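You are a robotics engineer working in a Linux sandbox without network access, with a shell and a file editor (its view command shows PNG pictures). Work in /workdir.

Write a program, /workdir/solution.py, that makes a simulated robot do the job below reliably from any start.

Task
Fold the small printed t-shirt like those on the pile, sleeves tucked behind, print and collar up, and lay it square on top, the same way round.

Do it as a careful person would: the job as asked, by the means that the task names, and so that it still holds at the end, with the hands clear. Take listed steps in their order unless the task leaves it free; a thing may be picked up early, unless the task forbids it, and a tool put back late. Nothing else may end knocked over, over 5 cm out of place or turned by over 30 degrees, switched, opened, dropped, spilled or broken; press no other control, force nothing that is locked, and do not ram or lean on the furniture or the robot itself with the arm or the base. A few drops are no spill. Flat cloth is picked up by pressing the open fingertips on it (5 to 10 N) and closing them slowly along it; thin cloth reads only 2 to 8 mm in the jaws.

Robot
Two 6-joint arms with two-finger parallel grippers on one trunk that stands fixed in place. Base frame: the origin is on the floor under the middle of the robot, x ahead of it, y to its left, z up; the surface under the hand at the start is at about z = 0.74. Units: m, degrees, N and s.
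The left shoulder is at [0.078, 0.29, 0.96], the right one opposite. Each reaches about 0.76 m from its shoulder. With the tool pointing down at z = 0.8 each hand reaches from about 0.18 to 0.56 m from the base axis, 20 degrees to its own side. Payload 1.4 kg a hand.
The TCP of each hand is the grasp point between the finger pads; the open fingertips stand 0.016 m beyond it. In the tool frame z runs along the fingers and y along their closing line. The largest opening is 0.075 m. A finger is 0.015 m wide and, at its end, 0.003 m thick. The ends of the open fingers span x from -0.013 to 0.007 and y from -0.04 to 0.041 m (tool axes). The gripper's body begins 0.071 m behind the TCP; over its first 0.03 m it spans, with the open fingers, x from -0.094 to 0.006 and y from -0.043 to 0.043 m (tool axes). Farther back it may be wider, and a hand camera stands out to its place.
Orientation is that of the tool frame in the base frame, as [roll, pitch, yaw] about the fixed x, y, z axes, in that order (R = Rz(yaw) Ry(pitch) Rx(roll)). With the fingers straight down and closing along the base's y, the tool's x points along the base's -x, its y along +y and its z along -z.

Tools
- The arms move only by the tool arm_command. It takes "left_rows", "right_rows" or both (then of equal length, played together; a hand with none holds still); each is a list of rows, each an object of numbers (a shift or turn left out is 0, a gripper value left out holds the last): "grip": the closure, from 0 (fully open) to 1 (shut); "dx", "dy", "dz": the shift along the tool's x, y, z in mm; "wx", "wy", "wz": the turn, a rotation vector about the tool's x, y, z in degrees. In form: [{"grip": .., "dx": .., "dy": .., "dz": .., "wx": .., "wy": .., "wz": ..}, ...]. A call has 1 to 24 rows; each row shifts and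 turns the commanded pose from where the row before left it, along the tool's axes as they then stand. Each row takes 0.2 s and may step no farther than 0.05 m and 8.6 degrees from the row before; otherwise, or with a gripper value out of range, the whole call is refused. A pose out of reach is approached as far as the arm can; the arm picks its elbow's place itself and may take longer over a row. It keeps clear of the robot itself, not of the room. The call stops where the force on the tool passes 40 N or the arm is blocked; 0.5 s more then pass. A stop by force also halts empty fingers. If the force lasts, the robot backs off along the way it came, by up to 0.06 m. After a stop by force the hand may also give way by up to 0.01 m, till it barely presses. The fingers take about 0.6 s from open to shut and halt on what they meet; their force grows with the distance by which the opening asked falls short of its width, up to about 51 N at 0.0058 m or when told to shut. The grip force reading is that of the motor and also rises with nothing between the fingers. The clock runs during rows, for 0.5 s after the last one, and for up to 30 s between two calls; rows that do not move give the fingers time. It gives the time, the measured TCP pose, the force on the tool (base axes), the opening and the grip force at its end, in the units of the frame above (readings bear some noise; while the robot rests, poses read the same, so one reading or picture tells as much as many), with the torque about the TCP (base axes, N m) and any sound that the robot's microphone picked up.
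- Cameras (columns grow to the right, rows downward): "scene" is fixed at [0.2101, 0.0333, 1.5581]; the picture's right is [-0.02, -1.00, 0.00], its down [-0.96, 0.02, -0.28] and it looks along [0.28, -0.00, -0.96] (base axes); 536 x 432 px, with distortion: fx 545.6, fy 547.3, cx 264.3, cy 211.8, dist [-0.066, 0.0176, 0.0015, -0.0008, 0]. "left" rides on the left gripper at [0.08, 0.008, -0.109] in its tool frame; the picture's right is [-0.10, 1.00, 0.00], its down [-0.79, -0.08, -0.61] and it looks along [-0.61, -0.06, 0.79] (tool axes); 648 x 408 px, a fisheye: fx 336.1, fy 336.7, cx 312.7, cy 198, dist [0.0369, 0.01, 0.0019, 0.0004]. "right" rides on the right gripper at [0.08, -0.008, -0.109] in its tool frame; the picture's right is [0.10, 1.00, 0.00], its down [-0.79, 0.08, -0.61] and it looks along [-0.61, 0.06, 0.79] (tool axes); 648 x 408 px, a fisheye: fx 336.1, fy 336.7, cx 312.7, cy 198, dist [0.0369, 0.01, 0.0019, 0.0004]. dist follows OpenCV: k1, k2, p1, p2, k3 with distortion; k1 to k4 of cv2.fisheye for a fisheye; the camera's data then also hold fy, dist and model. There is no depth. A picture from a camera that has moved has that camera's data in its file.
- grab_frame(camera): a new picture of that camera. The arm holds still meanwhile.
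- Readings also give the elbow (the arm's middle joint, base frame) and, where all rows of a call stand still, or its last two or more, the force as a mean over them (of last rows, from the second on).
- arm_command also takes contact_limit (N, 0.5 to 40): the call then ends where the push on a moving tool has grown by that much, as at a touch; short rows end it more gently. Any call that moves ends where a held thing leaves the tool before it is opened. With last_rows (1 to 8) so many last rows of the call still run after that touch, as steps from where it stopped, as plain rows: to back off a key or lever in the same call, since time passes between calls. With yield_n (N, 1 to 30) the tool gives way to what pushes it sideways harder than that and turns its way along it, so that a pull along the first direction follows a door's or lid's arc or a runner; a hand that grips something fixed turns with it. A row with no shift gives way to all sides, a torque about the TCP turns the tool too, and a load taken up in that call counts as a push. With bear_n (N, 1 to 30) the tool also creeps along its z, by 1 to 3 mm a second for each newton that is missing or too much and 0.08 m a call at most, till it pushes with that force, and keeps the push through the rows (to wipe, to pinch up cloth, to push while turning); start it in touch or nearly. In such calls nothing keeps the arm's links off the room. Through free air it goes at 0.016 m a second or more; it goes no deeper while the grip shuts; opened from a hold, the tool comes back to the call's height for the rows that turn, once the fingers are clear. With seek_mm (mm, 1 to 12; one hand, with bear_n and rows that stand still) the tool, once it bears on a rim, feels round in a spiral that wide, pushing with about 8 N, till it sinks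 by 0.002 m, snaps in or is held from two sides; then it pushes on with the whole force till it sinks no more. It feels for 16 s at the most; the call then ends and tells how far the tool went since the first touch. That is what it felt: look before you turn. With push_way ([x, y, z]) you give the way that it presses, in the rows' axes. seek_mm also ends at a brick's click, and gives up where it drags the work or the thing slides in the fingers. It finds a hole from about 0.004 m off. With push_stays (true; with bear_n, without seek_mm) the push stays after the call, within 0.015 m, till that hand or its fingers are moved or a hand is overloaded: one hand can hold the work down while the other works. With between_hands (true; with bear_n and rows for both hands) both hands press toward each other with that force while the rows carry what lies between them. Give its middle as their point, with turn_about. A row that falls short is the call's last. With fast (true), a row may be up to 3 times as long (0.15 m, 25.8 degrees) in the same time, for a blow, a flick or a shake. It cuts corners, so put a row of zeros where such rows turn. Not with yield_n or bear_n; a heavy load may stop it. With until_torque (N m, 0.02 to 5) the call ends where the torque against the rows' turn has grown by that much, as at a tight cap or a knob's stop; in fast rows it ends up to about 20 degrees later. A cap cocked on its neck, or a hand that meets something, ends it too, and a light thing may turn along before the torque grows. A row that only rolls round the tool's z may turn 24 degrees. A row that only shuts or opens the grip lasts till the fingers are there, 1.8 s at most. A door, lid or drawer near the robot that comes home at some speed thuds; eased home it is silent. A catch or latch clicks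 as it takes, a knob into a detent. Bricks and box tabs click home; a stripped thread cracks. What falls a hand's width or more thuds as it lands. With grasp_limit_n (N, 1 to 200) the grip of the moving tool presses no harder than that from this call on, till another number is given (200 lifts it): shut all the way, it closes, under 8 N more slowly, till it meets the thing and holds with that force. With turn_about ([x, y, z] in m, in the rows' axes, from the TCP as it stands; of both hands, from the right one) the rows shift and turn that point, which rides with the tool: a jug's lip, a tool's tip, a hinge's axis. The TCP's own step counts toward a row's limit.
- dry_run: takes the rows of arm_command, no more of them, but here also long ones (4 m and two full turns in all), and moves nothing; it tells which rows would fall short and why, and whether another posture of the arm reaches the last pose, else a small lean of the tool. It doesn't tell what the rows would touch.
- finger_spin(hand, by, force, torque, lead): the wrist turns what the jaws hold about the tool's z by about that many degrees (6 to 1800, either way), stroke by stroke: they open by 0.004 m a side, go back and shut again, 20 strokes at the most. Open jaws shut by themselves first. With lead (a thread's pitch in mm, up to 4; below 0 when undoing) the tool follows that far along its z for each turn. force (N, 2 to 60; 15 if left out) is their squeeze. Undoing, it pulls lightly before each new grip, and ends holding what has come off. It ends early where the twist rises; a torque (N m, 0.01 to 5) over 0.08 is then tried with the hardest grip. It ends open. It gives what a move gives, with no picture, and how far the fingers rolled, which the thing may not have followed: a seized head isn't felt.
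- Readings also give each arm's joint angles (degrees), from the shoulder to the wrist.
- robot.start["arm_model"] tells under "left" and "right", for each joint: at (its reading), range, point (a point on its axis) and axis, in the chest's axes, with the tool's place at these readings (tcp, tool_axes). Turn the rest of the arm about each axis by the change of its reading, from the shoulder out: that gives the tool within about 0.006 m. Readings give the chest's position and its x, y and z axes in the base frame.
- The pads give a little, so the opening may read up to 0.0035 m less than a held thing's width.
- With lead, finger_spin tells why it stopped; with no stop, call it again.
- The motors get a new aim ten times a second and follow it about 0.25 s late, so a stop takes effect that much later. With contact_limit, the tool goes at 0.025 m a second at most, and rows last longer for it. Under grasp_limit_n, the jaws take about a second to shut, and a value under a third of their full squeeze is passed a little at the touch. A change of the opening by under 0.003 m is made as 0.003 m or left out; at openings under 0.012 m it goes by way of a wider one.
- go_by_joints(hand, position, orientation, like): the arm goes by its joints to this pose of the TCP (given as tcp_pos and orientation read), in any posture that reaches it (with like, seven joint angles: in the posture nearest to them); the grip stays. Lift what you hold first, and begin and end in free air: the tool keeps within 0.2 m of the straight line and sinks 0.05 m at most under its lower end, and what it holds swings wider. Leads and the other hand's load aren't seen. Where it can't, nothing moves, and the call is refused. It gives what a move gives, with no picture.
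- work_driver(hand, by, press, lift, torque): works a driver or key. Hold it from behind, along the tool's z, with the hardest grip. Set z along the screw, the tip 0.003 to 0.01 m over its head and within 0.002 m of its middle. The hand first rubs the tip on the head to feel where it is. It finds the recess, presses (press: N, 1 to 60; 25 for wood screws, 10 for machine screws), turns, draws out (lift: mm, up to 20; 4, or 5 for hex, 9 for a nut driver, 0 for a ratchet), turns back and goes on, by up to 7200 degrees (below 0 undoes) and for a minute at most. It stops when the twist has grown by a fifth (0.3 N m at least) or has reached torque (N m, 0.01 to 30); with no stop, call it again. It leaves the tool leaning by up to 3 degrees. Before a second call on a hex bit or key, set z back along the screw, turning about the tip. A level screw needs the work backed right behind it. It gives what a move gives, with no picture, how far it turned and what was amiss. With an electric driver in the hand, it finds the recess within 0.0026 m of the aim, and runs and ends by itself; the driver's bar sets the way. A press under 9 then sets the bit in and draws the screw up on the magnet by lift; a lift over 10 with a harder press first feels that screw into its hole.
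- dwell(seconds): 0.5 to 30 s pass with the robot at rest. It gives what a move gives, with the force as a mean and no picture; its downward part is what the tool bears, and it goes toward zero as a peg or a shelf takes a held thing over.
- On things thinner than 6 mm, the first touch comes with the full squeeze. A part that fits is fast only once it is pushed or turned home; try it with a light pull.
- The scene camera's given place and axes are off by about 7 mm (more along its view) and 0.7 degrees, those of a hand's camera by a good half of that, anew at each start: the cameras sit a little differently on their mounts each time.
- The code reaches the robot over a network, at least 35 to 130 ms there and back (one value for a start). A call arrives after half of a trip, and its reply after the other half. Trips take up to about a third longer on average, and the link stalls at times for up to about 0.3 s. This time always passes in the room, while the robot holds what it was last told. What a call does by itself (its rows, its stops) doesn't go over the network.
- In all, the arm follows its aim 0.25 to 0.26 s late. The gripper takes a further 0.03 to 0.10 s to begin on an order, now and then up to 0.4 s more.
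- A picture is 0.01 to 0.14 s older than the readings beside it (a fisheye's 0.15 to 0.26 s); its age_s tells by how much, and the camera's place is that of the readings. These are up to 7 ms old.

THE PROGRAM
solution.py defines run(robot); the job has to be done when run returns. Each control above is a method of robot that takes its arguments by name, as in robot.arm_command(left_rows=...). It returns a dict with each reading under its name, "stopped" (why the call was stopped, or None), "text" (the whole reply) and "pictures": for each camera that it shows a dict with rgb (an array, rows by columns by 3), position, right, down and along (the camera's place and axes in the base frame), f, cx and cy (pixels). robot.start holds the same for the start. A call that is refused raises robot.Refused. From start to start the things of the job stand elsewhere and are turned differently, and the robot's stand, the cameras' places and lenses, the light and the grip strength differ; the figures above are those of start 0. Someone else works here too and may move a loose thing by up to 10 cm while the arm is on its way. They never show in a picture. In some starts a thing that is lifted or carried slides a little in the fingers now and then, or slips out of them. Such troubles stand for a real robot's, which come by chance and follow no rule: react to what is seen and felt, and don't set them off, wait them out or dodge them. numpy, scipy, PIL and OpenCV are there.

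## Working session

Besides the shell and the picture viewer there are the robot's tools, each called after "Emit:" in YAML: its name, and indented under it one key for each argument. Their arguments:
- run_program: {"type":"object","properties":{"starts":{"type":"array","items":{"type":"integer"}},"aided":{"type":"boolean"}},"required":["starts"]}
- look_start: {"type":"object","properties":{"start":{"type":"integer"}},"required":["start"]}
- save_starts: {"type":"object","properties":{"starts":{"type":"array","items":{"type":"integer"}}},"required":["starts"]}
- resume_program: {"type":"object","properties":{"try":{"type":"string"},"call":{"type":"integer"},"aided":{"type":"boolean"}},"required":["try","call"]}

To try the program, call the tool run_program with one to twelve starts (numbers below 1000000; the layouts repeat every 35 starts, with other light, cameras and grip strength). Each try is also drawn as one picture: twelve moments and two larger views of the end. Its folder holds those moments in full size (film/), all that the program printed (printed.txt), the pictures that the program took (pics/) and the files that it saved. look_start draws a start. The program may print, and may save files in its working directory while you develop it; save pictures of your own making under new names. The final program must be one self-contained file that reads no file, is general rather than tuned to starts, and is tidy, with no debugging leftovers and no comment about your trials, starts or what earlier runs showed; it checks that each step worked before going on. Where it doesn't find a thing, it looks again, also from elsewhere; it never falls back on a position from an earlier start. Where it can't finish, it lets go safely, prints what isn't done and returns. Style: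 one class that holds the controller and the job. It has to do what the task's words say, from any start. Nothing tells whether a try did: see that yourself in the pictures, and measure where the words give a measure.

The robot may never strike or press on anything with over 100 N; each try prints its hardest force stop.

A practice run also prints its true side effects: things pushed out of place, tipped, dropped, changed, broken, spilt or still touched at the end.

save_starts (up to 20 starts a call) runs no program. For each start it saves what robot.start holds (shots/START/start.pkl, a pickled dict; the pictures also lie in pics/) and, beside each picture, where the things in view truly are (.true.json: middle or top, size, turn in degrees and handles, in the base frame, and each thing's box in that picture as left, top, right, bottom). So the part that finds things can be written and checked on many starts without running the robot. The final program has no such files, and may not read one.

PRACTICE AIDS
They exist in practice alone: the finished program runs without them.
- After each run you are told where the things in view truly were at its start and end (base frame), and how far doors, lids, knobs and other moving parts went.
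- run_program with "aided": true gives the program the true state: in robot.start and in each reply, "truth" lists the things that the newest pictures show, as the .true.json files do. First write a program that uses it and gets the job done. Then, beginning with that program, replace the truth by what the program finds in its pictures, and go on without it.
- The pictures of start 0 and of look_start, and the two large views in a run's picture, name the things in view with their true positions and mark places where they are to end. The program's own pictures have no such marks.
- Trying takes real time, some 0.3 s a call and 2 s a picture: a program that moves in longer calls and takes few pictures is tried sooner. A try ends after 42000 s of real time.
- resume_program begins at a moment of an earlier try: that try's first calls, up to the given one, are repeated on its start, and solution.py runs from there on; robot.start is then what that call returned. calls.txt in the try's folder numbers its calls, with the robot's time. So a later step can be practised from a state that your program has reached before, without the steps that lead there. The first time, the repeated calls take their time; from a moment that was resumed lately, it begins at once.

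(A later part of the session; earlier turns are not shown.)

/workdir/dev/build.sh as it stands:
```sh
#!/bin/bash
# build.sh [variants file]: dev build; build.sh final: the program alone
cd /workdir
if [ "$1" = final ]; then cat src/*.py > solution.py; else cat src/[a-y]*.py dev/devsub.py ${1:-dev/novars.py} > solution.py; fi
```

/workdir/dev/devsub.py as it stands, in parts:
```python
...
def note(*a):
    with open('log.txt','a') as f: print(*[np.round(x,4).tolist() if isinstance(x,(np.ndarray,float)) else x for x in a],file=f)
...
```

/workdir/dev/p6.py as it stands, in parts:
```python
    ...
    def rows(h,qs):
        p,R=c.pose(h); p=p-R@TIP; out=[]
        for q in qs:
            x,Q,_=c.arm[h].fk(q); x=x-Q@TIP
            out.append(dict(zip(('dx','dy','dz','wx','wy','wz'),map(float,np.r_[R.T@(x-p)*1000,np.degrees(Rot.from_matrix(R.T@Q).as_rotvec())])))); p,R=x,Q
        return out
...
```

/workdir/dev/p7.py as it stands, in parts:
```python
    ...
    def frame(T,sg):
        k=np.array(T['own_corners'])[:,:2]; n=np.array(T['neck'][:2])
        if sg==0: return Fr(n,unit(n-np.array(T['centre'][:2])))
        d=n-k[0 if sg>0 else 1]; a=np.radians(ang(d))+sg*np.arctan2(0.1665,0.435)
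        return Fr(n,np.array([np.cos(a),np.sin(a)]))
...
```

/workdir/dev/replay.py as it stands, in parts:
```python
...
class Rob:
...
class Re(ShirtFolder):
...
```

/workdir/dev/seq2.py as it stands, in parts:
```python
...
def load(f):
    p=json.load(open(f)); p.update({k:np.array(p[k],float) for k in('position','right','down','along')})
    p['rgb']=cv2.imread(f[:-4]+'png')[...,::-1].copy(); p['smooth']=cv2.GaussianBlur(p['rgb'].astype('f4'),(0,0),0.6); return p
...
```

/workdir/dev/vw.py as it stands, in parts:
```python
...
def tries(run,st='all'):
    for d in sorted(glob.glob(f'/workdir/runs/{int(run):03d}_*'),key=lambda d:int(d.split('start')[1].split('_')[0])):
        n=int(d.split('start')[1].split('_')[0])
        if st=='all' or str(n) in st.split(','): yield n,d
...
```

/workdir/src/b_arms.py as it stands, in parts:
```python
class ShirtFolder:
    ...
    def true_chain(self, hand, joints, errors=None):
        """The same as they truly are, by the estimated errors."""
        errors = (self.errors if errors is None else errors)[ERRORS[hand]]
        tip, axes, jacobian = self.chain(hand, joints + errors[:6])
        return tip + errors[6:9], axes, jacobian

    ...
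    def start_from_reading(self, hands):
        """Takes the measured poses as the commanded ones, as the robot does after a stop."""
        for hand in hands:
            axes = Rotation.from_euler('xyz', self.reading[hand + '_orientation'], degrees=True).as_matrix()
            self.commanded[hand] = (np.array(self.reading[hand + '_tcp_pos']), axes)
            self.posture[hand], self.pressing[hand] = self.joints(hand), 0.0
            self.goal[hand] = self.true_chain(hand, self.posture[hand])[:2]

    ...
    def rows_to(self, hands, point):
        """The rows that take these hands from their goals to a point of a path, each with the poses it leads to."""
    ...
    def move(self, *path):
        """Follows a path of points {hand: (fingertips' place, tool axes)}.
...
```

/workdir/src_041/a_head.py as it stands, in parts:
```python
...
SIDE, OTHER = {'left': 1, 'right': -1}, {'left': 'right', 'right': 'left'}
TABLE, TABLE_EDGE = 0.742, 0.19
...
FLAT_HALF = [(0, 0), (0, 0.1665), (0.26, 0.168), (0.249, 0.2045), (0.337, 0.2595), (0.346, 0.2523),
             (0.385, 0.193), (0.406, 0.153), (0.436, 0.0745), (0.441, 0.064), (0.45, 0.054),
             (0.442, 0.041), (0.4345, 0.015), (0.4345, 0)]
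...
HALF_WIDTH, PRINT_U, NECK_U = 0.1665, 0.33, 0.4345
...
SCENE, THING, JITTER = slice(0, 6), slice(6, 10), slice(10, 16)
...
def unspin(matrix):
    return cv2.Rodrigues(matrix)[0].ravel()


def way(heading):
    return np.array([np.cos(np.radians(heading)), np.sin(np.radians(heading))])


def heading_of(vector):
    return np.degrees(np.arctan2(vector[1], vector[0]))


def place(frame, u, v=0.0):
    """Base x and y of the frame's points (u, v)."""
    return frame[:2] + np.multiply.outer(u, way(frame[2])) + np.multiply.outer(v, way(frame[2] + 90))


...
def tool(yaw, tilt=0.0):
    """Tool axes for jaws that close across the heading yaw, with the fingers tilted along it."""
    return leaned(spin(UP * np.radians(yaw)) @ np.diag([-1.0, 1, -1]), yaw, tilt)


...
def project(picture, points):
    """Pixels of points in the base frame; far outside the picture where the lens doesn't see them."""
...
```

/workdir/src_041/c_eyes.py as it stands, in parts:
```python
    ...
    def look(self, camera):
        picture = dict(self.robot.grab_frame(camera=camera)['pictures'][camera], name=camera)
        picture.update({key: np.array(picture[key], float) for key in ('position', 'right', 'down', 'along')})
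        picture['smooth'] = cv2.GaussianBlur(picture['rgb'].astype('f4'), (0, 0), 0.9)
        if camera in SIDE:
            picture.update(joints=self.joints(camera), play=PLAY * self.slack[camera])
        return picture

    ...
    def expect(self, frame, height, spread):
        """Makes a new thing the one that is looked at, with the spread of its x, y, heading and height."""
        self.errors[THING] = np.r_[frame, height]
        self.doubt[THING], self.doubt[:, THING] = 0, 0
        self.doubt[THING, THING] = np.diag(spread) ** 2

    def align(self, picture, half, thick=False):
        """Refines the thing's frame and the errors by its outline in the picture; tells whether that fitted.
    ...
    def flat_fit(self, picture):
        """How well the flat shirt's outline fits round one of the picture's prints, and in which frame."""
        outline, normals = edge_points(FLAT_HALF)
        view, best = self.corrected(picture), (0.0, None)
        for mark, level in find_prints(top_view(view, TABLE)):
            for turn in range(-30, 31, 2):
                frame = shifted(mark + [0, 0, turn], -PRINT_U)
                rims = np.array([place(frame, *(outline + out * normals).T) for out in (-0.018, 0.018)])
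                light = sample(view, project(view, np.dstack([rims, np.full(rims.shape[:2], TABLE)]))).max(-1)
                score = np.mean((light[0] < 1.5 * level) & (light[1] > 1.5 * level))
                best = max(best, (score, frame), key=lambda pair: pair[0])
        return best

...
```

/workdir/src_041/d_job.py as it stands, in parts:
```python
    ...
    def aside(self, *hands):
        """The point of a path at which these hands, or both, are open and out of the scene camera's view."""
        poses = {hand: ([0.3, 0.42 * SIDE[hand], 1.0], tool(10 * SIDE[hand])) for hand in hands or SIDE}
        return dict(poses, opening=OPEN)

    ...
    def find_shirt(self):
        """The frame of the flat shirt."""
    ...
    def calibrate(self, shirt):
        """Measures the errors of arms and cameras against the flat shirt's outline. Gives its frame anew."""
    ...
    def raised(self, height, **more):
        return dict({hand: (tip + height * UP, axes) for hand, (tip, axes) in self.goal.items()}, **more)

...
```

View /workdir/runs/043_start631/pics/002_scene.png

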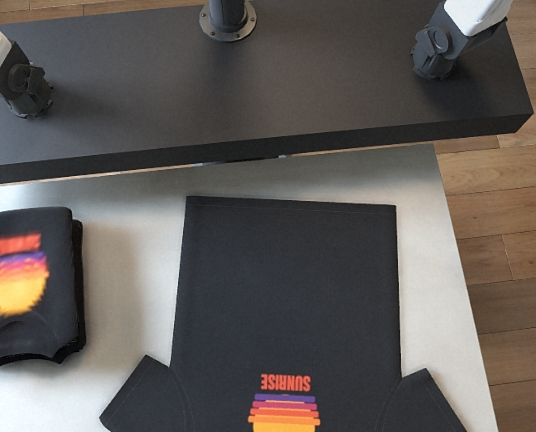

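```bash
cd /workdir && tail -32 runs/043_start627/calls.txt; cat runs/043_start627/printed.txt; ls runs/043_start631/pics | head -60; cat dev/piles.py; cat dev/fake_more.py; dev/build.sh; python3 dev/fake.py 32 9 18 0 22
```

```text
104 184.3 s arm_command
105 185.8 s arm_command
106 189.4 s arm_command
107 190.6 s arm_command
108 194.0 s arm_command
109 194.1 s grab_frame
110 197.0 s arm_command
111 197.0 s grab_frame
112 200.6 s arm_command
113 200.6 s grab_frame
114 203.7 s arm_command
115 205.1 s arm_command
116 207.8 s arm_command
117 209.2 s arm_command
118 210.0 s arm_command
119 211.8 s arm_command
120 212.6 s arm_command
121 214.7 s arm_command
122 215.5 s arm_command
123 216.3 s arm_command
124 217.1 s arm_command
125 218.4 s arm_command
126 221.2 s arm_command
127 222.4 s arm_command
128 223.2 s arm_command
129 223.9 s arm_command
130 226.5 s arm_command
131 227.3 s arm_command
132 228.7 s arm_command
133 229.6 s arm_command
134 230.3 s arm_command
135 231.1 s arm_command
Trouble in 'pat flat': the right hand fell short
Trouble in 'pat flat': the right hand fell short
Not done: pat flat, check shirt
000_left.json
000_left.png
000_right.json
000_right.png
000_scene.json
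000_scene.png
002_scene.json
002_scene.png
004_right.json
004_right.png
006_right.json
006_right.png
009_right.json
009_right.png
011_right.json
011_right.png
015_left.json
015_left.png
017_left.json
017_left.png
020_left.json
020_left.png
022_left.json
022_left.png
028_scene.json
028_scene.png
030_right.json
030_right.png
032_right.json
032_right.png
035_right.json
035_right.png
037_right.json
037_right.png
041_left.json
041_left.png
043_left.json
043_left.png
046_left.json
046_left.png
048_left.json
048_left.png
PILES= [(0.435, -0.326, -9.0), (0.318, -0.342, 1.0), (0.346, -0.385, 3.0), (0.376, -0.299, -2.0), (0.362, -0.329, -13.0), (0.379, -0.261, 9.0), (0.334, -0.442, 9.0), (0.302, -0.384, 12.0), (0.438, -0.482, 2.0), (0.306, -0.301, 3.0), (0.35, -0.481, -4.0), (0.34, -0.43, -2.0), (0.345, -0.372, 13.0), (0.378, -0.337, 10.0), (0.423, -0.48, 4.0), (0.308, -0.38, -5.0), (0.351, -0.365, -9.0), (0.415, -0.333, 5.0), (0.288, -0.271, 3.0), (0.371, -0.412, -17.0), (0.437, -0.429, -4.0), (0.297, -0.36, 2.0), (0.472, -0.33, -4.0), (0.327, -0.398, -8.0), (0.301, -0.376, -5.0), (0.362, -0.406, -2.0), (0.294, -0.379, -2.0), (0.366, -0.329, 2.0), (0.292, -0.339, 5.0), (0.307, -0.353, -13.0), (0.374, -0.389, 11.0), (0.398, -0.325, -1.0), (0.306, -0.345, 3.0), (0.319, -0.464, -4.0), (0.312, -0.337, 6.0)]
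slide=D.slide_pile
def slide2(s,f,by): st['pile']=np.array([9.,9,0]); slide(s,f,by); st['pile']=s.pile; W.append('slide%.0f,%.0f'%(1000*f,1000*by))
D.slide_pile=slide2
if os.environ.get('ERR'):
    carry=D.carry
    def carry2(s,*p):
        carry(s,*p)
        if sys._getframe(1).f_code.co_name=='lay_on':
            Rz=m.spin(m.UP*np.radians(s.pile[2])); W.append(' '.join('%s(%d %d %d)q%d'%(h[0],*np.degrees(Rz.T@m.unspin(s.true_chain(h,s.posture[h])[1]@s.goal[h][1].T)),np.degrees(s.posture[h][5])) for h in m.SIDE))
    D.carry=carry2
The shirt lies folded on the pile.
The shirt lies folded on the pile.
The shirt lies folded on the pile.
The shirt lies folded on the pile.
The shirt lies folded on the pile.
32 cpu 10 sim 242.1 lay_on@122 body-0; release@127 body2
9 cpu 8 sim 236.2 lay_on@115 body-0; release@120 body2
18 cpu 8 sim 241.5 lay_on@120 body-23; release@126 body-12
0 cpu 11 sim 301.8 slide0,60; slide-0,-66
22 cpu 10 sim 319.3 pull77; slide-47,94; slide47,-100
```

```bash
cd /workdir && for f in runs/0{3,4}*/log.txt; do grep -B1 "OOR" $f | grep -v '^--' | paste - - | sed "s|^|$(basename $(dirname $f)) |" | awk '{print}' ; done 2>/dev/null | sed 's/  */ /g' | grep -i "body" | cut -c1-330 | tail -40; cat dev/coll.py | head -80
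```

```text
037_start534 press_top t=216.2 r=3635 n11 | 0.294 0.422 1.002 e(-6 2 2) Fz0 o74.9 | 0.213 -0.259 0.817 e(-8 2 -55) Fz0 o45.4	 ! right hand OOR: row 9 (row 9: the arm would meet the robot's body; short by 0.005 m and 1.0 degrees)
037_start592 press_top t=211.7 r=3474 n11 | 0.297 0.422 1.003 e(-3 2 3) Fz0 o74.5 | 0.214 -0.303 0.855 e(-3 -1 -16) Fz0 o44.5	 ! right hand OOR: row 4 (row 4: the arm would meet the robot's body; short by 0.013 m and 1.0 degrees)
037_start592 press_top t=212.9 r=3520 n6 | 0.297 0.422 1.003 e(-3 2 3) Fz-0 o74.5 | 0.215 -0.302 0.814 e(-2 0 -58) Fz2 o44.5	 ! right hand OOR: row 3 (row 3: the arm would meet the robot's body; short by 0.009 m and 1.0 degrees)
037_start592 press_top t=213.7 r=3587 n2 | 0.297 0.422 1.003 e(-3 2 3) Fz-0 o74.5 | 0.214 -0.302 0.814 e(-3 0 -58) Fz2 o44.5	 ! right hand OOR: row 1 (row 1: the arm would meet the robot's body; short by 0.041 m and 1.0 degrees)
038_start592 press_top t=221.2 r=4247 n11 | 0.293 0.422 1.006 e(-7 2 6) Fz-1 o75.0 | 0.214 -0.301 0.848 e(-3 0 -24) Fz-0 o44.5	 ! right hand OOR: row 4 (row 4: the arm would meet the robot's body; short by 0.007 m and 1.0 degrees)
038_start592 press_top t=222.4 r=4296 n6 | 0.293 0.422 1.006 e(-7 2 6) Fz-1 o75.0 | 0.217 -0.301 0.813 e(0 1 -59) Fz3 o44.5	 ! right hand OOR: row 3 (row 3: the arm would meet the robot's body; short by 0.007 m and 1.0 degrees)
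038_start592 press_top t=223.2 r=4352 n2 | 0.293 0.422 1.006 e(-7 2 6) Fz-1 o75.0 | 0.217 -0.301 0.814 e(0 1 -58) Fz3 o44.5	 ! right hand OOR: row 1 (row 1: the arm would meet the robot's body; short by 0.038 m and 0.0 degrees)
039_start592 press_top t=200.0 r=2650 n11 | 0.295 0.422 1.002 e(-5 2 2) Fz0 o75.0 | 0.211 -0.303 0.867 e(-6 -1 -5) Fz0 o44.0	 ! right hand OOR: row 4 (row 4: the arm would meet the robot's body; short by 0.031 m and 3.0 degrees)
039_start592 press_top t=201.4 r=2685 n6 | 0.295 0.422 1.002 e(-5 2 2) Fz-1 o75.0 | 0.208 -0.303 0.819 e(-9 -1 -53) Fz1 o44.0	 ! right hand OOR: row 4 (row 4: the arm would meet the robot's body; short by 0.007 m and 1.0 degrees)
040_start534 press_top t=208.1 r=2428 n11 | 0.293 0.422 1.002 e(-7 2 2) Fz-1 o74.9 | 0.218 -0.256 0.816 e(-3 5 -56) Fz0 o44.6	 ! right hand OOR: row 9 (row 9: the arm would meet the robot's body; short by 0.011 m and 1.0 degrees)
040_start534 press_top t=208.9 r=2455 n2 | 0.293 0.422 1.002 e(-7 2 2) Fz-0 o74.9 | 0.215 -0.258 0.818 e(-7 3 -55) Fz-1 o44.6	 ! right hand OOR: row 1 (row 1: the arm would meet the robot's body; short by 0.031 m and 1.0 degrees)
040_start592 press_top t=201.4 r=2705 n11 | 0.293 0.421 1.002 e(-7 1 2) Fz-1 o75.0 | 0.211 -0.301 0.863 e(-6 0 -9) Fz2 o44.8	 ! right hand OOR: row 4 (row 4: the arm would meet the robot's body; short by 0.024 m and 3.0 degrees)
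040_start592 press_top t=202.9 r=2729 n6 | 0.293 0.421 1.002 e(-7 1 2) Fz0 o75.0 | 0.209 -0.301 0.816 e(-8 1 -56) Fz2 o44.8	 ! right hand OOR: row 4 (row 4: the arm would meet the robot's body; short by 0.011 m and 1.0 degrees)
040_start592 press_top t=203.7 r=2761 n2 | 0.293 0.421 1.002 e(-7 1 2) Fz-0 o75.0 | 0.209 -0.301 0.816 e(-8 1 -56) Fz2 o44.8	 ! right hand OOR: row 1 (row 1: the arm would meet the robot's body; short by 0.034 m and 0.0 degrees)
import json,re,sys,numpy as np,pickle
exec(open('/workdir/dev/base.py').read())
def frames(arm,q,sg):
    R=np.eye(3); t=np.zeros(3); P=[];A=[]
    for a,p,d in zip(arm.ax,arm.pt,q-arm.at):
        P.append(R@p+t); A.append(R@a); Q=spin(a*d); t=t+R@(p-Q@p); R=R@Q
    T=R@arm.R0; tcp=R@arm.tip+t-T@TIP; F=[]
    def fr(o,x,y):
        x=x/np.linalg.norm(x); y=y-x*(x@y); y/=np.linalg.norm(y); F.append(np.c_[x,y*sg,np.cross(x,y),o])
    fr(P[1],P[2]-P[1],A[1]); fr(P[2],P[3]-P[2],A[1]); fr(P[3],A[4]*np.sign(A[4]@(P[4]-P[3])),A[1]); fr(P[5],T[:,2],np.cross(T[:,2],A[4])*np.sign(A[4]@(P[4]-P[3])))
    F.append(np.c_[T[:,0],T[:,1]*sg,T[:,2],tcp])
    return np.array(F)
LINK=[0,0,0,1,1,1,1,1,2,2,2,2,3,3,4,4,4,4,4,4,4,4,4,4]
S0=np.array([[.1,0,0,.04],[.18,0,0,.04],[.263,0,0,.05],[.05,0,0,.04],[.1,0,0,.04],[.15,0,0,.04],[.2,0,0,.04],[.25,0,0,.04],
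 [0.0,0,-0.04,.04],[0.04,0,-0.07,.04],[0.07,0.015,-0.07,.03],[0.07,-0.015,-0.07,.03],[-0.035,0,0,.04],[0,0,0,.04],
 [0,.038,0.005,.012],[0,-.038,0.005,.012],[-.02,.035,-.05,.02],[-.02,-.035,-.05,.02],[-.07,.02,-.09,.025],[-.07,-.02,-.09,.025],[-.02,.02,-.095,.03],[-.02,-.02,-.095,.03],[.08,.008,-.109,.02],[.04,0,-.115,.015]])
B0=np.array([[.158,.41,.3,.857],[0.0,.2,.86,1.2],[.06,.3,.05,1.0]])
def centres(F,S): return np.einsum('nkij,kj->nki',F[:,LINK],np.c_[S[:,:3],np.ones(len(S))])
def gap(Fl,Fr,S):
    a=centres(Fl,S); b=centres(Fr,S)
    return (np.linalg.norm(a[:,:,None]-b[:,None],axis=3)-S[:,3][:,None]-S[:,3]).min((1,2))
def body(F,S,B):
    c=centres(F,S)[:,5:]; o=[]
    x,y,r,z1=B[2]; d=np.stack([np.hypot(c[...,0]-x,np.abs(c[...,1])-y)-r,c[...,2]-z1],-1)
    o.append((np.linalg.norm(np.maximum(d,0),axis=-1)+np.minimum(d.max(-1),0)-S[5:,3]).min(1))
    for x,y,z0,z1 in B[:2]:
        d=np.stack([c[...,0]-x,np.abs(c[...,1])-y,np.maximum(z0-c[...,2],c[...,2]-z1)],-1)
        o.append((np.linalg.norm(np.maximum(d,0),axis=-1)+np.minimum(d.max(-1),0)-S[5:,3]).min(1))
    return np.min(o,0)
if __name__=='__main__':
    from scipy.optimize import least_squares
    D={'arm':[], 'body':[]}
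    for s in (0,1,2,3,6,7):
        m=json.load(open(f'runs/010_start{s}/model.json')); arm={h:Arm(m[h]) for h in H}
        for l in open(f'runs/010_start{s}/probe.jsonl'):
            l=json.loads(l); t=l['text']; mm=sorted((int(a),b) for a,b in re.findall(r'row (\d+): ([^;]*);',t))
            F=lambda k:[frames(arm[h],np.array(l['q'][h][k-1]),SIDE[h]) for h in H]
            n=len(l['q']['left'])
            if not mm:
                for kk in D: D[kk].append((F(n),1))
            elif mm[0][0]>5:
                k=mm[0][0]; kk='arm' if 'other' in mm[0][1] else 'body' if 'body' in mm[0][1] else None
                if kk:
                    D[kk].append((F(k),-1))
                    for k2 in D: D[k2].append((F(k-1),1))
    X={k:(np.array([d[0][0] for d in v]),np.array([d[0][1] for d in v]),np.array([d[1] for d in v])) for k,v in D.items()}
    def un(x): return x[:S0.size].reshape(S0.shape),x[S0.size:].reshape(B0.shape)
    S0[:,3]*=0.75; S0[14:,:3]=[[0,.04,.012],[0,-.04,.012],[0,.05,-.06],[0,-.05,-.06],[-.085,.04,-.08],[-.085,-.04,-.08],[-.02,.02,-.11],[-.02,-.02,-.11],[.09,0,-.115],[.04,0,-.115]]; S0[14:,3]=[.008,.008,.012,.012,.012,.012,.025,.025,.02,.012]
    x0=np.r_[S0.ravel(),B0.ravel()]
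    for k in X:
        Fl,Fr,y=X[k]; v=(gap(Fl,Fr,S0) if k=='arm' else np.minimum(body(Fl,S0,B0),body(Fr,S0,B0)))*y; keep=v<0.04; X[k]=(Fl[keep],Fr[keep],y[keep])
    def parts(x):
        S,B=un(x); Fl,Fr,y=X['arm']; a=gap(Fl,Fr,S)*y; Fl,Fr,y=X['body']; b=np.minimum(body(Fl,S,B),body(Fr,S,B))*y
        return a,b
    def res(x):
        a,b=parts(x); return np.r_[np.minimum(a-0.002,0),np.minimum(b-0.002,0),(x-x0)*np.r_[np.full(S0.size,0.3),np.full(B0.size,0.15)]]
    r=least_squares(res,x0,loss='soft_l1',f_scale=0.005,max_nfev=20,diff_step=None,x_scale=0.01)
    a,b=parts(r.x); S,B=un(r.x); np.set_printoptions(precision=3,suppress=True,linewidth=150)
    for n,v in(('arm',a),('body',b)): print(n,len(v),[(t,int((v<-t).sum())) for t in(0,.005,.01,.02,.04)])
    print(np.c_[LINK,S]); print(B); pickle.dump((S,B),open('dev/coll.pkl','wb'))
```

```bash
cd /workdir && cat > dev/p11.py <<'EOF'
import copy
VARS={}
def JOB(s):
    h='right'
    s.move(s.aside()); s.move({h:([0.32,-0.3,0.95],tool(0))})
    def state(): return copy.deepcopy((s.commanded,s.goal,s.posture,s.pressing,s.slack))
    for x in (0.195,0.21,0.23):
      for y in (-0.22,-0.26,-0.30,-0.34):
        out=[]
        for yaw in (-14,12):
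          for tilt in (-12,-20,-26,-32):
            st=state(); A=tool(yaw,tilt); rows=[]
            for p in ({h:([x+0.05,y,0.90],A),'step':0.045},{h:([x,y,0.875],A),'step':0.03},{h:([x,y,0.812],A),'step':0.012}):
                rows+=[r[h] for r,_ in s.rows_to([h],p)]
            q=np.degrees(s.posture[h]); e=np.degrees(np.linalg.norm(unspin(s.true_chain(h,s.posture[h])[1]@A.T)))
            s.commanded,s.goal,s.posture,s.pressing,s.slack=st
            t=s.robot.dry_run(right_rows=rows[:24])['text']
            out.append('%d/%d:%s(%d)'%(yaw,tilt,'BODY' if 'body' in t else 'ok' if 'short by' not in t else 'other',e))
            if 'short by' in t: note('   ',x,y,yaw,tilt,t[:200].replace('\n',' '))
        note(x,y,*out)
    # into the trap and out of it
    for mode in ('ahead','joints'):
        s.move({h:([0.3,-0.3,0.9],tool(0)),'opening':0.045},{h:([0.3,-0.3,0.83],tool(0))})
        try:
            s.move({h:([0.24,-0.3,0.812],tool(0)),'step':0.02},{h:([0.207,-0.3,0.812],tool(0)),'step':0.01})
            s.move(s.raised(0.08),s.aside()); note('not trapped')
        except Trouble as t:
            note('trapped',t)
            try:
                if mode=='ahead': s.move({h:(s.goal[h][0]+[0.04,0,0.01],s.goal[h][1])},s.raised(0.08),s.aside())
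                else:
                    s.reading=s.robot.go_by_joints(hand=h,position=[0.3,-0.42,1.0],orientation=[180,0,170]); s.start_from_reading(SIDE); note(s.reading['text'][:300])
                note(mode,'freed')
            except Exception as t: note(mode,repr(t))
EOF
dev/build.sh dev/p11.py
```

```text
(no output)
```

Emit:
run_program:
  starts: [8]
  aided: true

```text
start 8: the program ran to its end; ended at 34 s after 104 calls; force stops 0; side effects: none; picture: runs/047_start8/film.png
truly, at the start (base frame, m): small printed t-shirt middle [0.445, -0.07, 0.742], its own corners (two of the hem, then the upper outer ends) [[0.204, 0.082, 0.742], [0.225, -0.25, 0.742], [0.575, -0.314, 0.743], [0.544, 0.189, 0.743]], the middle of its top edge [0.648, -0.057, 0.742], 100% lying open; folded printed t-shirt middle [0.438, -0.482, 0.792], turned -88.0 degrees; folded printed t-shirt middle [0.445, -0.487, 0.771], turned -87.0 degrees; folded printed t-shirt middle [0.448, -0.483, 0.75], turned -90.0 degrees
truly, at the end (base frame, m): small printed t-shirt middle [0.445, -0.07, 0.742], its own corners (two of the hem, then the upper outer ends) [[0.204, 0.082, 0.742], [0.225, -0.25, 0.742], [0.575, -0.314, 0.743], [0.544, 0.189, 0.743]], the middle of its top edge [0.648, -0.057, 0.742], 100% lying open; folded printed t-shirt middle [0.438, -0.482, 0.792], turned -88.0 degrees; folded printed t-shirt middle [0.445, -0.487, 0.771], turned -87.0 degrees; folded printed t-shirt middle [0.448, -0.483, 0.75], turned -90.0 degrees; banded t-shirt roll middle [0.422, -0.698, 0.76], turned -89.0 degrees
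```

```bash
cd /workdir && cat runs/047_start8/log.txt | cut -c1-260 | grep -v '^    0' ; grep '^    0' runs/047_start8/log.txt | cut -c1-200 | head -30
```

```text
{}
JOB        t=2.5 r=5 n9 | 0.292 0.419 1.000 e(-8 -1 0) Fz-2 o75.0 | 0.291 -0.418 1.000 e(-9 2 0) Fz-1 o75.0
JOB        t=4.0 r=8 n4 | 0.290 0.421 1.001 e(-10 1 1) Fz-2 o75.0 | 0.322 -0.303 0.948 e(2 -3 -2) Fz-0 o75.0
0.195 -0.22 -14/-12:ok(0) -14/-20:ok(0) -14/-26:ok(0) -14/-32:ok(0) 12/-12:ok(0) 12/-20:ok(0) 12/-26:ok(0) 12/-32:ok(0)
0.195 -0.26 -14/-12:ok(2) -14/-20:ok(0) -14/-26:ok(0) -14/-32:ok(0) 12/-12:ok(3) 12/-20:ok(0) 12/-26:ok(0) 12/-32:ok(0)
0.195 -0.3 -14/-12:ok(6) -14/-20:ok(0) -14/-26:ok(0) -14/-32:ok(0) 12/-12:ok(6) 12/-20:ok(0) 12/-26:ok(0) 12/-32:ok(0)
0.195 -0.34 -14/-12:ok(3) -14/-20:ok(0) -14/-26:ok(0) -14/-32:ok(0) 12/-12:ok(3) 12/-20:ok(0) 12/-26:ok(0) 12/-32:ok(0)
0.21 -0.22 -14/-12:ok(0) -14/-20:ok(0) -14/-26:ok(0) -14/-32:ok(0) 12/-12:ok(0) 12/-20:ok(0) 12/-26:ok(0) 12/-32:ok(0)
0.21 -0.26 -14/-12:ok(0) -14/-20:ok(0) -14/-26:ok(0) -14/-32:ok(0) 12/-12:ok(0) 12/-20:ok(0) 12/-26:ok(0) 12/-32:ok(0)
0.21 -0.3 -14/-12:ok(1) -14/-20:ok(0) -14/-26:ok(0) -14/-32:ok(0) 12/-12:ok(1) 12/-20:ok(0) 12/-26:ok(0) 12/-32:ok(0)
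0.21 -0.34 -14/-12:ok(0) -14/-20:ok(0) -14/-26:ok(0) -14/-32:ok(0) 12/-12:ok(0) 12/-20:ok(0) 12/-26:ok(0) 12/-32:ok(0)
0.23 -0.22 -14/-12:ok(0) -14/-20:ok(0) -14/-26:ok(0) -14/-32:ok(0) 12/-12:ok(0) 12/-20:ok(0) 12/-26:ok(0) 12/-32:ok(0)
0.23 -0.26 -14/-12:ok(0) -14/-20:ok(0) -14/-26:ok(0) -14/-32:ok(0) 12/-12:ok(0) 12/-20:ok(0) 12/-26:ok(0) 12/-32:ok(0)
0.23 -0.3 -14/-12:ok(0) -14/-20:ok(0) -14/-26:ok(0) -14/-32:ok(0) 12/-12:ok(0) 12/-20:ok(0) 12/-26:ok(0) 12/-32:ok(0)
0.23 -0.34 -14/-12:ok(0) -14/-20:ok(0) -14/-26:ok(0) -14/-32:ok(0) 12/-12:ok(0) 12/-20:ok(0) 12/-26:ok(0) 12/-32:ok(0)
JOB        t=21.8 r=63 n4 | 0.292 0.421 1.001 e(-8 1 1) Fz-0 o75.0 | 0.294 -0.300 0.829 e(-6 0 -1) Fz1 o44.9
JOB        t=24.1 r=68 n8 | 0.292 0.422 1.002 e(-8 2 2) Fz-1 o75.0 | 0.201 -0.300 0.815 e(-6 0 3) Fz0 o44.9
JOB        t=26.8 r=73 n10 | 0.292 0.419 0.999 e(-8 -1 -1) Fz-1 o75.0 | 0.294 -0.420 1.001 e(-6 0 1) Fz0 o75.0
not trapped
JOB        t=28.6 r=77 n6 | 0.292 0.419 0.999 e(-8 -1 -1) Fz0 o75.0 | 0.294 -0.303 0.826 e(-6 -3 -4) Fz1 o44.9
JOB        t=30.9 r=81 n8 | 0.291 0.419 0.998 e(-9 -1 -2) Fz2 o75.0 | 0.202 -0.302 0.815 e(-5 -2 3) Fz0 o44.9
JOB        t=33.6 r=87 n10 | 0.291 0.418 0.998 e(-9 -2 -2) Fz1 o75.0 | 0.295 -0.422 1.000 e(-5 -2 0) Fz-1 o75.0
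not trapped
```

```bash
cd /workdir && cat dev/res_head.py dev/rb.sh dev/mkres.py dev/r3.py; head -c 600 dev/states.py
```

```text
VARS={}
def truth(s,tag):
    T=s.robot.grab_frame(camera='right').get('truth',[]); S=[t for t in T if t['name'].startswith('small')]
    with open('views.jsonl','a') as f: print(json.dumps(dict(tag='topz',name='right',truth=[t for t in T if t['name'].startswith(('small','folded'))])),file=f)
    P=[p for p in T if p['name'].startswith('folded') and p['centre'][2]>0.785]
    if not S: return
    t=S[0]; F=np.r_[P[0]['centre'][:2],P[0]['yaw']+90] if P else s.pile; L=lambda p:np.round(1000*local(F,np.array(p))).astype(int).tolist()
    m=f"{tag:8s} top {round(1000*(t['top_z']-0.802))} mid {L(t['centre'])} {round(1000*(t['centre'][2]-0.802))} neck {L(t['neck'])} {round(1000*(t['neck'][2]-0.802))} corners {sorted(L(t['corners']))} hem {L(t['own_corners'][:2])} pile {np.round(local(s.pile,F)*1000)}"
    note('TR',m); print(m)
def stroke(s,u,v,du,dv,yaw=0,opening=0.045,level=0.016,press=2):
    h=hand_for(s.pile)
    def at(u,v,height,**more): return dict({h:(np.r_[place(s.pile,u,v),s.top+height],tool(s.pile[2]+yaw))},**more)
    s.move(at(u,v,0.1,opening=opening),at(u,v,0.065))
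    with contextlib.suppress(Blocked): s.move(at(u,v,level+0.008,step=0.025),at(u,v,level,press=press,rows=2))
    s.move(at(u+du,v+dv,level,press=press,step=0.006),at(u+du,v+dv,level+0.008,rows=2),at(u+du,v+dv,0.1,step=0.03))
    truth(s,'stroke')
def restore(s):
    S=STATES[NO]; s.errors=np.array(S['errors']); s.pile=np.array(S['pile']); s.top=S['top']
    R=s.reading; s.start_from_reading(SIDE)
    for h in SIDE: s.reading=s.robot.go_by_joints(hand=h,position=list(R[h+'_tcp_pos']),orientation=list(R[h+'_orientation']),like=list(R[h+'_joint angles']))
def run(robot):
    robot.start.setdefault('arm_model',MODEL)
    try:
        s=Dev(robot); restore(s); JOB(s)
    except Exception: note(traceback.format_exc()); print(traceback.format_exc()[-300:])
#!/bin/bash
cd /workdir; cat dev/states.py dev/res_head.py $1 > /tmp/resvars.py; dev/build.sh /tmp/resvars.py; python3 -m py_compile solution.py
# states after the lay-on of earlier tries, for resumed runs
exec(open('/workdir/dev/vw.py').read())
S={}
for a in sys.argv[1:]:
    run,n=a.split(':')
    for n,d in tries(run,n):
        V=views(d); log=open(d+'/log.txt').read().split('\n'); k=max(i for i,l in enumerate(log) if l.startswith('lay_on'))
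        l=[l for l in log[:k] if l.startswith('>> find_pile')][-1][13:].rsplit(' ',1)
        t=[x for x in log[k:] if x.startswith('release')][1].split('t=')[1].split()[0]
        call=[c.split()[0] for c in open(d+'/calls.txt') if len(c.split())>1 and c.split()[1]==t][0]
        S[n]=dict(pile=eval(l[0]),top=float(l[1]),errors=np.round([v for v in V if v['tag']=='cloth_near'][-1]['errors'],6).tolist())
        print(os.path.basename(d),call,l)
m=Stub(0).start; print(m['arm_model']['left']['at'],Stub(5).start['arm_model']['left']['at'],m['chest position'],Stub(5).start['chest position'])
open('/workdir/dev/states.py','w').write('STATES='+repr(S)+'\nMODEL='+repr(json.loads(json.dumps(m['arm_model'],default=lambda a:a.tolist())))+'\n')
def shot(s,tag):
    s.look_at('right',np.r_[place(s.pile,0.075,0),s.top+0.02],s.pile[2],-25,0.27); truth(s,tag)
def collar(s):
    m,p=s.look_at_top(); c=local(s.pile,place(m,*COLLAR)); print('collar',np.round(c*1000)); return c
def spread(s,u,v,start=0.04,level=0.016,press=2):
    h='right'
    def at(height,**more): return dict({h:(np.r_[place(s.pile,u,v),s.top+height],tool(s.pile[2]))},**more)
    s.move(at(0.1,opening=start),at(0.065))
    with contextlib.suppress(Blocked): s.move(at(level+0.008,step=0.025),at(level,press=press,rows=2))
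    s.set_jaws([h],OPEN)
    s.move(at(level+0.008,rows=2),at(0.1,step=0.03))
STATES={570: {'pile': [0.3516629794870402, -0.3431307593996413, -2.2657303236430755], 'top': 0.8054132890155634, 'home': [0.34709892396216313, -0.47935722162778044, -3.165535535779773], 'errors': [-0.000422, 0.002058, -0.004199, 0.011456, 0.002291, 0.004791, 0.351663, -0.343131, -2.26573, 0.794913, 0.0, 0.0, 0.0, 0.0, 0.0, 0.0, 0.001913, -0.000818, -0.001054, -0.002732, 0.06774, 0.019901, -0.009559, -0.007012, 0.003023, 0.001245, 0.00194, -0.002058, 9.4e-05, 0.001834, -0.000975, -0.000177, -0.000561, 0.00084, 0.031609, 0.029656, 0.013753, 0.005275, 0.006593, 0.001993, 0.000904, -0.003261, 0.00
```

```bash
cd /workdir && python3 - <<'EOF'
import re
def sub(f,a,b):
    s=open(f).read(); assert s.count(a)==1,(f,a); open(f,'w').write(s.replace(a,b))
sub('src/c_eyes.py','''        """How well the flat shirt's outline fits round one of the picture's prints, and in which frame."""''',
'''        """How well the flat shirt's outline, as far as it shows, fits round one of the prints, and in which frame."""''')
sub('src/c_eyes.py','''                score = np.mean((light[0] < 1.5 * level) & (light[1] > 1.5 * level))
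''','''                shown = max(np.isfinite(light).all(0).sum(), len(outline) / 2)
                score = np.sum((light[0] < 1.5 * level) & (light[1] > 1.5 * level)) / shown
''')
EOF
cat > dev/t28.py <<'EOF'
# flat_fit + align on uncalibrated hand views and on cropped scene pictures
exec(open('/workdir/dev/replay.py').read().split("if __name__")[0])
def truth(n):
    for c in('scene','left','right'):
        for t in json.load(open(f'/workdir/shots/{n}/pics/000_{c}.true.json'))['things']:
            if t['name'].startswith('small'):
                a=heading_of(np.array(t['neck'][:2])-t['centre'][:2]); return np.r_[t['neck'][:2]-NECK_U*way(a),a]
def trial(n,d,p,T):
    c=Re(Rob(n,d)); sc,F=c.flat_fit(p)
    if F is None: return '  none     '
    c.expect(F,TABLE,[0.03,0.03,5,0.001]); ok=sc>0.6 and c.align(p,FLAT_HALF); F=c.errors[THING][:3]
    return '%.2f%s%2d/%-2d '%(sc,'+' if ok else '-',1000*np.linalg.norm(place(F,0.22)-place(T,0.22)),abs(F[2]-T[2]))
def one(a):
    n,d=a; r=Rob(n,d); c=r.c=Re(r); P=[]; look=c.look; T=truth(n)
    def tap(cam): P.append(look(cam)); return P[-1]
    c.look=tap
    if n==631: c.look('scene'); return '631 '+trial(n,d,P[0],T)
    c.move(c.aside()); c.calibrate(c.find_shirt()); o=[trial(n,d,p,T) for p in (P[0],P[1],P[2],P[3],P[8],P[9],P[10])]
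    p=P[0]; rows,cols=np.mgrid[:p['rgb'].shape[0],:p['rgb'].shape[1]]; q=[]
    for u in (0.37,0.33,0.3):
        a,b,e=project(p,np.c_[place(T,np.array([u,u,0.]),np.array([-.1,.1,0])),[TABLE]*3]); sd=lambda x,y:(b[0]-a[0])*(y-a[1])-(b[1]-a[1])*(x-a[0])
        sm=p['smooth'].copy(); sm[sd(cols,rows)*sd(*e)<0]=np.nan; q.append(trial(n,d,dict(p,smooth=sm),T))
    return f'{n} '+''.join(o)+' | '+''.join(q)
if __name__=='__main__':
    import multiprocessing as mp
    with mp.Pool(2) as p:
        for x in p.imap(one,[t for run in sys.argv[1:] for t in tries(run)]): print(x,flush=True)
EOF
time python3 dev/t28.py 41 42 43 2>&1 | tail -50
```

```text
600 0.99+ 2/0  0.72+ 6/0  0.81+ 8/0  0.95+ 6/1  0.78+ 3/1  0.71+ 3/1  0.88+ 3/1   | 0.98+ 3/0  0.56-26/1    none     
601 0.98+ 2/0  0.73+ 7/1  0.95+ 8/1  0.94+ 5/1  0.77+ 3/1  0.96+ 8/3  0.80+ 3/2   | 0.98+ 1/0  0.58-26/1  0.21-536/10 
602 0.99+ 7/0  0.77+11/0  0.66+ 4/0  0.73+ 6/0  0.74+12/2  0.64+23/5  0.56-67/8   | 0.96+ 9/0  0.18-193/185 0.13-492/0  
603 0.99+ 3/0  0.79+ 1/6  0.68+12/6  0.60-65/19 0.69+ 8/2  0.88+ 5/2  0.77+ 7/1   | 0.98+ 6/0  0.54-26/0  0.04-488/14 
604 1.00+ 6/0  0.74+11/1  0.67+28/3  0.80+ 9/1  0.72+14/1  0.50-33/2  0.41-47/1   | 0.97+ 5/0  0.51-26/1    none     
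605 0.99+ 2/0  0.72+ 7/0  0.58-27/0  0.65+ 1/2  0.80+ 6/0  0.86+14/0  0.83+ 7/2   | 0.99+ 4/0  0.59-28/1  0.22-501/11 
606 0.99+ 5/0  0.68+12/0  0.91+11/0  0.80+ 7/0  0.77+ 4/0  0.97+ 4/1  0.95+ 3/0   | 0.99+ 5/0  0.59-26/0  0.07-351/39 
607 0.86+ 8/0  0.61+ 5/1  0.93+ 6/0  0.96+13/1  0.73+ 7/0  0.85+ 4/0  0.96+ 2/1   | 0.81+11/0  0.64+11/0  0.16-161/169 
608 1.00+10/0  0.73+11/3  0.74+ 4/2  0.86+ 9/3  0.42-48/3  0.54-50/5  0.41-63/1   | 0.96+13/0  0.20-481/8  0.20-481/8  
609 1.00+ 7/0  0.84+ 6/1  0.52-19/1  0.49-19/0  0.75+ 7/0  0.86+ 6/0  0.64+11/0   | 0.98+ 8/0  0.33-487/7  0.31-480/3  
610 0.99+ 3/0  0.74+13/1  0.77+11/0  0.77+12/0  0.74+ 6/3  0.96+ 2/2  0.93+ 7/1   | 0.99+ 6/0  0.65+ 7/0  0.27-448/23 
611 0.99+ 8/0  0.76+ 6/0  0.85+ 7/0  0.82+12/1  0.73+ 5/0  0.77+10/0  0.92+ 3/0   | 0.97+ 7/0  0.47-28/1  0.16-484/6  
612 0.94+11/0  0.74+ 4/1  0.94+ 8/3  0.93+ 3/2  0.76+ 6/0  0.85+14/1  0.77+ 6/1   | 0.96+11/0  0.27-497/5  0.06-528/23 
613 0.95+ 0/0  0.57-25/0  0.80+32/3  0.54-57/4  0.80+14/1  0.72+24/2  0.56-67/10  | 0.89+ 0/0  0.55-25/0  0.29-446/11 
614 0.99+ 7/0  0.61+ 9/4  0.71+13/4  0.35-65/6  0.77+ 4/0  0.35-17/0  0.53- 9/0   | 0.97+ 6/0  0.23-478/8  0.23-478/8  
615 1.00+ 2/0  0.70+10/2  0.88+ 5/1  0.59-28/2  0.75+ 7/0  0.94+ 8/0  0.69+11/0   | 0.99+ 3/0  0.55-25/1  0.37-458/1  
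616 0.99+14/0  0.63+ 6/2  0.55- 1/2  0.47-13/5  0.78+ 8/2  0.74+ 7/2  0.65+ 5/2   | 0.95+15/0  0.24-464/18 0.24-464/18 
617 0.99+ 6/0  0.74+ 8/0  0.95+ 3/0  0.87+ 9/0  0.47-64/1  0.29-51/5  0.19-70/13  | 0.99+ 8/0  0.60-27/3  0.16-458/3  
618 1.00+ 1/0  0.53-28/3  0.72+15/2  0.88+ 9/3  0.70+ 5/2  0.68+10/1  0.40-42/5   | 0.98+ 2/0  0.55-26/1  0.08-415/5  
619 1.00+ 4/0  0.58-26/1  0.82+17/0  0.75+12/1  0.61+ 6/2  0.64+ 7/1  0.36-46/5   | 1.00+ 7/0  0.61+ 7/0  0.17-494/6  
620 0.99+11/0  0.70+ 2/2  0.51-20/4  0.47-32/4  0.77+ 3/2  0.83+18/2  0.63+ 8/2   | 0.97+11/0  0.14-468/12 0.14-468/12 
621 0.99+ 6/0  0.70+ 6/1  0.74+ 4/1  0.85+ 9/2  0.77+ 3/0  0.97+ 7/1  0.85+ 2/2   | 0.99+11/0  0.70+12/0  0.31-551/10 
622 0.99+10/0  0.73+ 7/1  0.82+16/3  0.78+ 7/3  0.65+ 9/0  0.65+11/1  0.74+11/1   | 0.99+12/0  0.63+11/0  0.15-162/192 
623 0.99+ 9/0  0.72+ 7/1  0.72+ 7/2  0.39-35/1  0.77+ 8/2  0.69+16/2  0.77+11/3   | 0.97+ 7/0  0.18-194/175 0.16-523/10 
624 0.99+ 3/0  0.72+10/0  0.85+13/0  0.83+ 9/0  0.72+ 9/3  0.96+ 1/2  0.95+ 9/3   | 0.98+ 4/0  0.56-25/0  0.26-461/16 
625 1.00+ 7/0  0.69+ 3/0  0.80+ 1/0  0.94+ 5/1  0.80+ 6/0  0.82+ 8/0  0.71+ 6/0   | 1.00+10/0  0.89+12/0  0.17-163/174 
626 1.00+ 2/0  0.76+12/1  0.74+ 3/2  0.91+ 7/3  0.70+ 5/0  0.83+ 6/0  0.95+ 4/0   | 0.99+ 5/0  0.58-27/3  0.15-443/18 
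627 0.99+ 4/0  0.68+17/4  0.82+14/4  0.83+ 3/2  0.77+ 7/3  0.78+16/4  0.53-66/13  | 0.96+ 7/0  0.46-26/2  0.28-483/13 
628 0.99+ 3/0  0.78+ 9/2  0.64+16/2  0.80+11/0  0.74+ 5/3  0.93+ 8/4  0.92+10/4   | 0.98+ 4/0  0.51-25/3  0.27-473/4  
629 0.99+12/0  0.68+10/4  0.73+ 9/4  0.64+ 6/4  0.77+ 6/2  0.67+ 5/2  0.58-30/5   | 0.96+19/0  0.31-466/24 0.31-466/24 
630 0.98+ 6/0  0.69+ 2/2  0.93+ 9/1  0.66+13/2  0.74+ 4/0  0.82+ 6/0  0.80+ 7/0   | 0.98+ 6/0  0.54-25/2  0.26-460/3  
631 0.80+ 7/0  
632 0.99+ 6/0  0.76+ 6/2  0.94+ 3/2  0.96+ 1/2  0.52-42/1  0.58-48/10 0.25-80/6   | 0.99+ 7/0  0.57-28/1  0.36-511/10 
633 0.99+ 1/0  0.76+10/1  0.52-21/2  0.49-34/2  0.73+ 8/1  0.28- 4/0  0.77+ 5/1   | 0.98+ 1/0  0.54-26/1  0.13-423/26 
634 0.99+ 6/0  0.69+ 9/3  0.77+ 5/3  0.86+ 8/3  0.70+ 3/2  0.83+ 2/1  0.71+ 2/1   | 0.99+ 7/0  0.57-26/3  0.10-384/21 
real	1m53.800s
user	3m28.667s
sys	0m6.940s
```

```bash
cd /workdir && sed -i 's/ok=sc>0.6 and/ok=sc>0.5 and/' dev/t28.py && python3 dev/t28.py 41 42 43 2>&1 | grep -o '0\.5[0-9][+-] *[0-9]*/[0-9]*' | sort | tr '\n' ';'
```

```text
0.50+10/0;0.51+ 2/0;0.51+ 4/0;0.51+ 9/1;0.52+ 5/1;0.52+ 9/0;0.52+12/1;0.53+ 4/0;0.53+18/6;0.53+21/2;0.54+ 2/0;0.54+ 3/0;0.54+ 6/0;0.54+19/1;0.54+21/0;0.55+ 0/0;0.55+ 3/0;0.55+ 4/0;0.55+ 9/3;0.56+ 4/0;0.56+ 5/0;0.56+12/3;0.56+21/4;0.57+ 6/0;0.57+ 7/0;0.57+18/0;0.58+ 1/0;0.58+ 3/2;0.58+ 5/2;0.58+ 6/0;0.58+10/1;0.58+23/3;0.59+ 5/0;0.59+ 6/0;0.59+11/2;
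```

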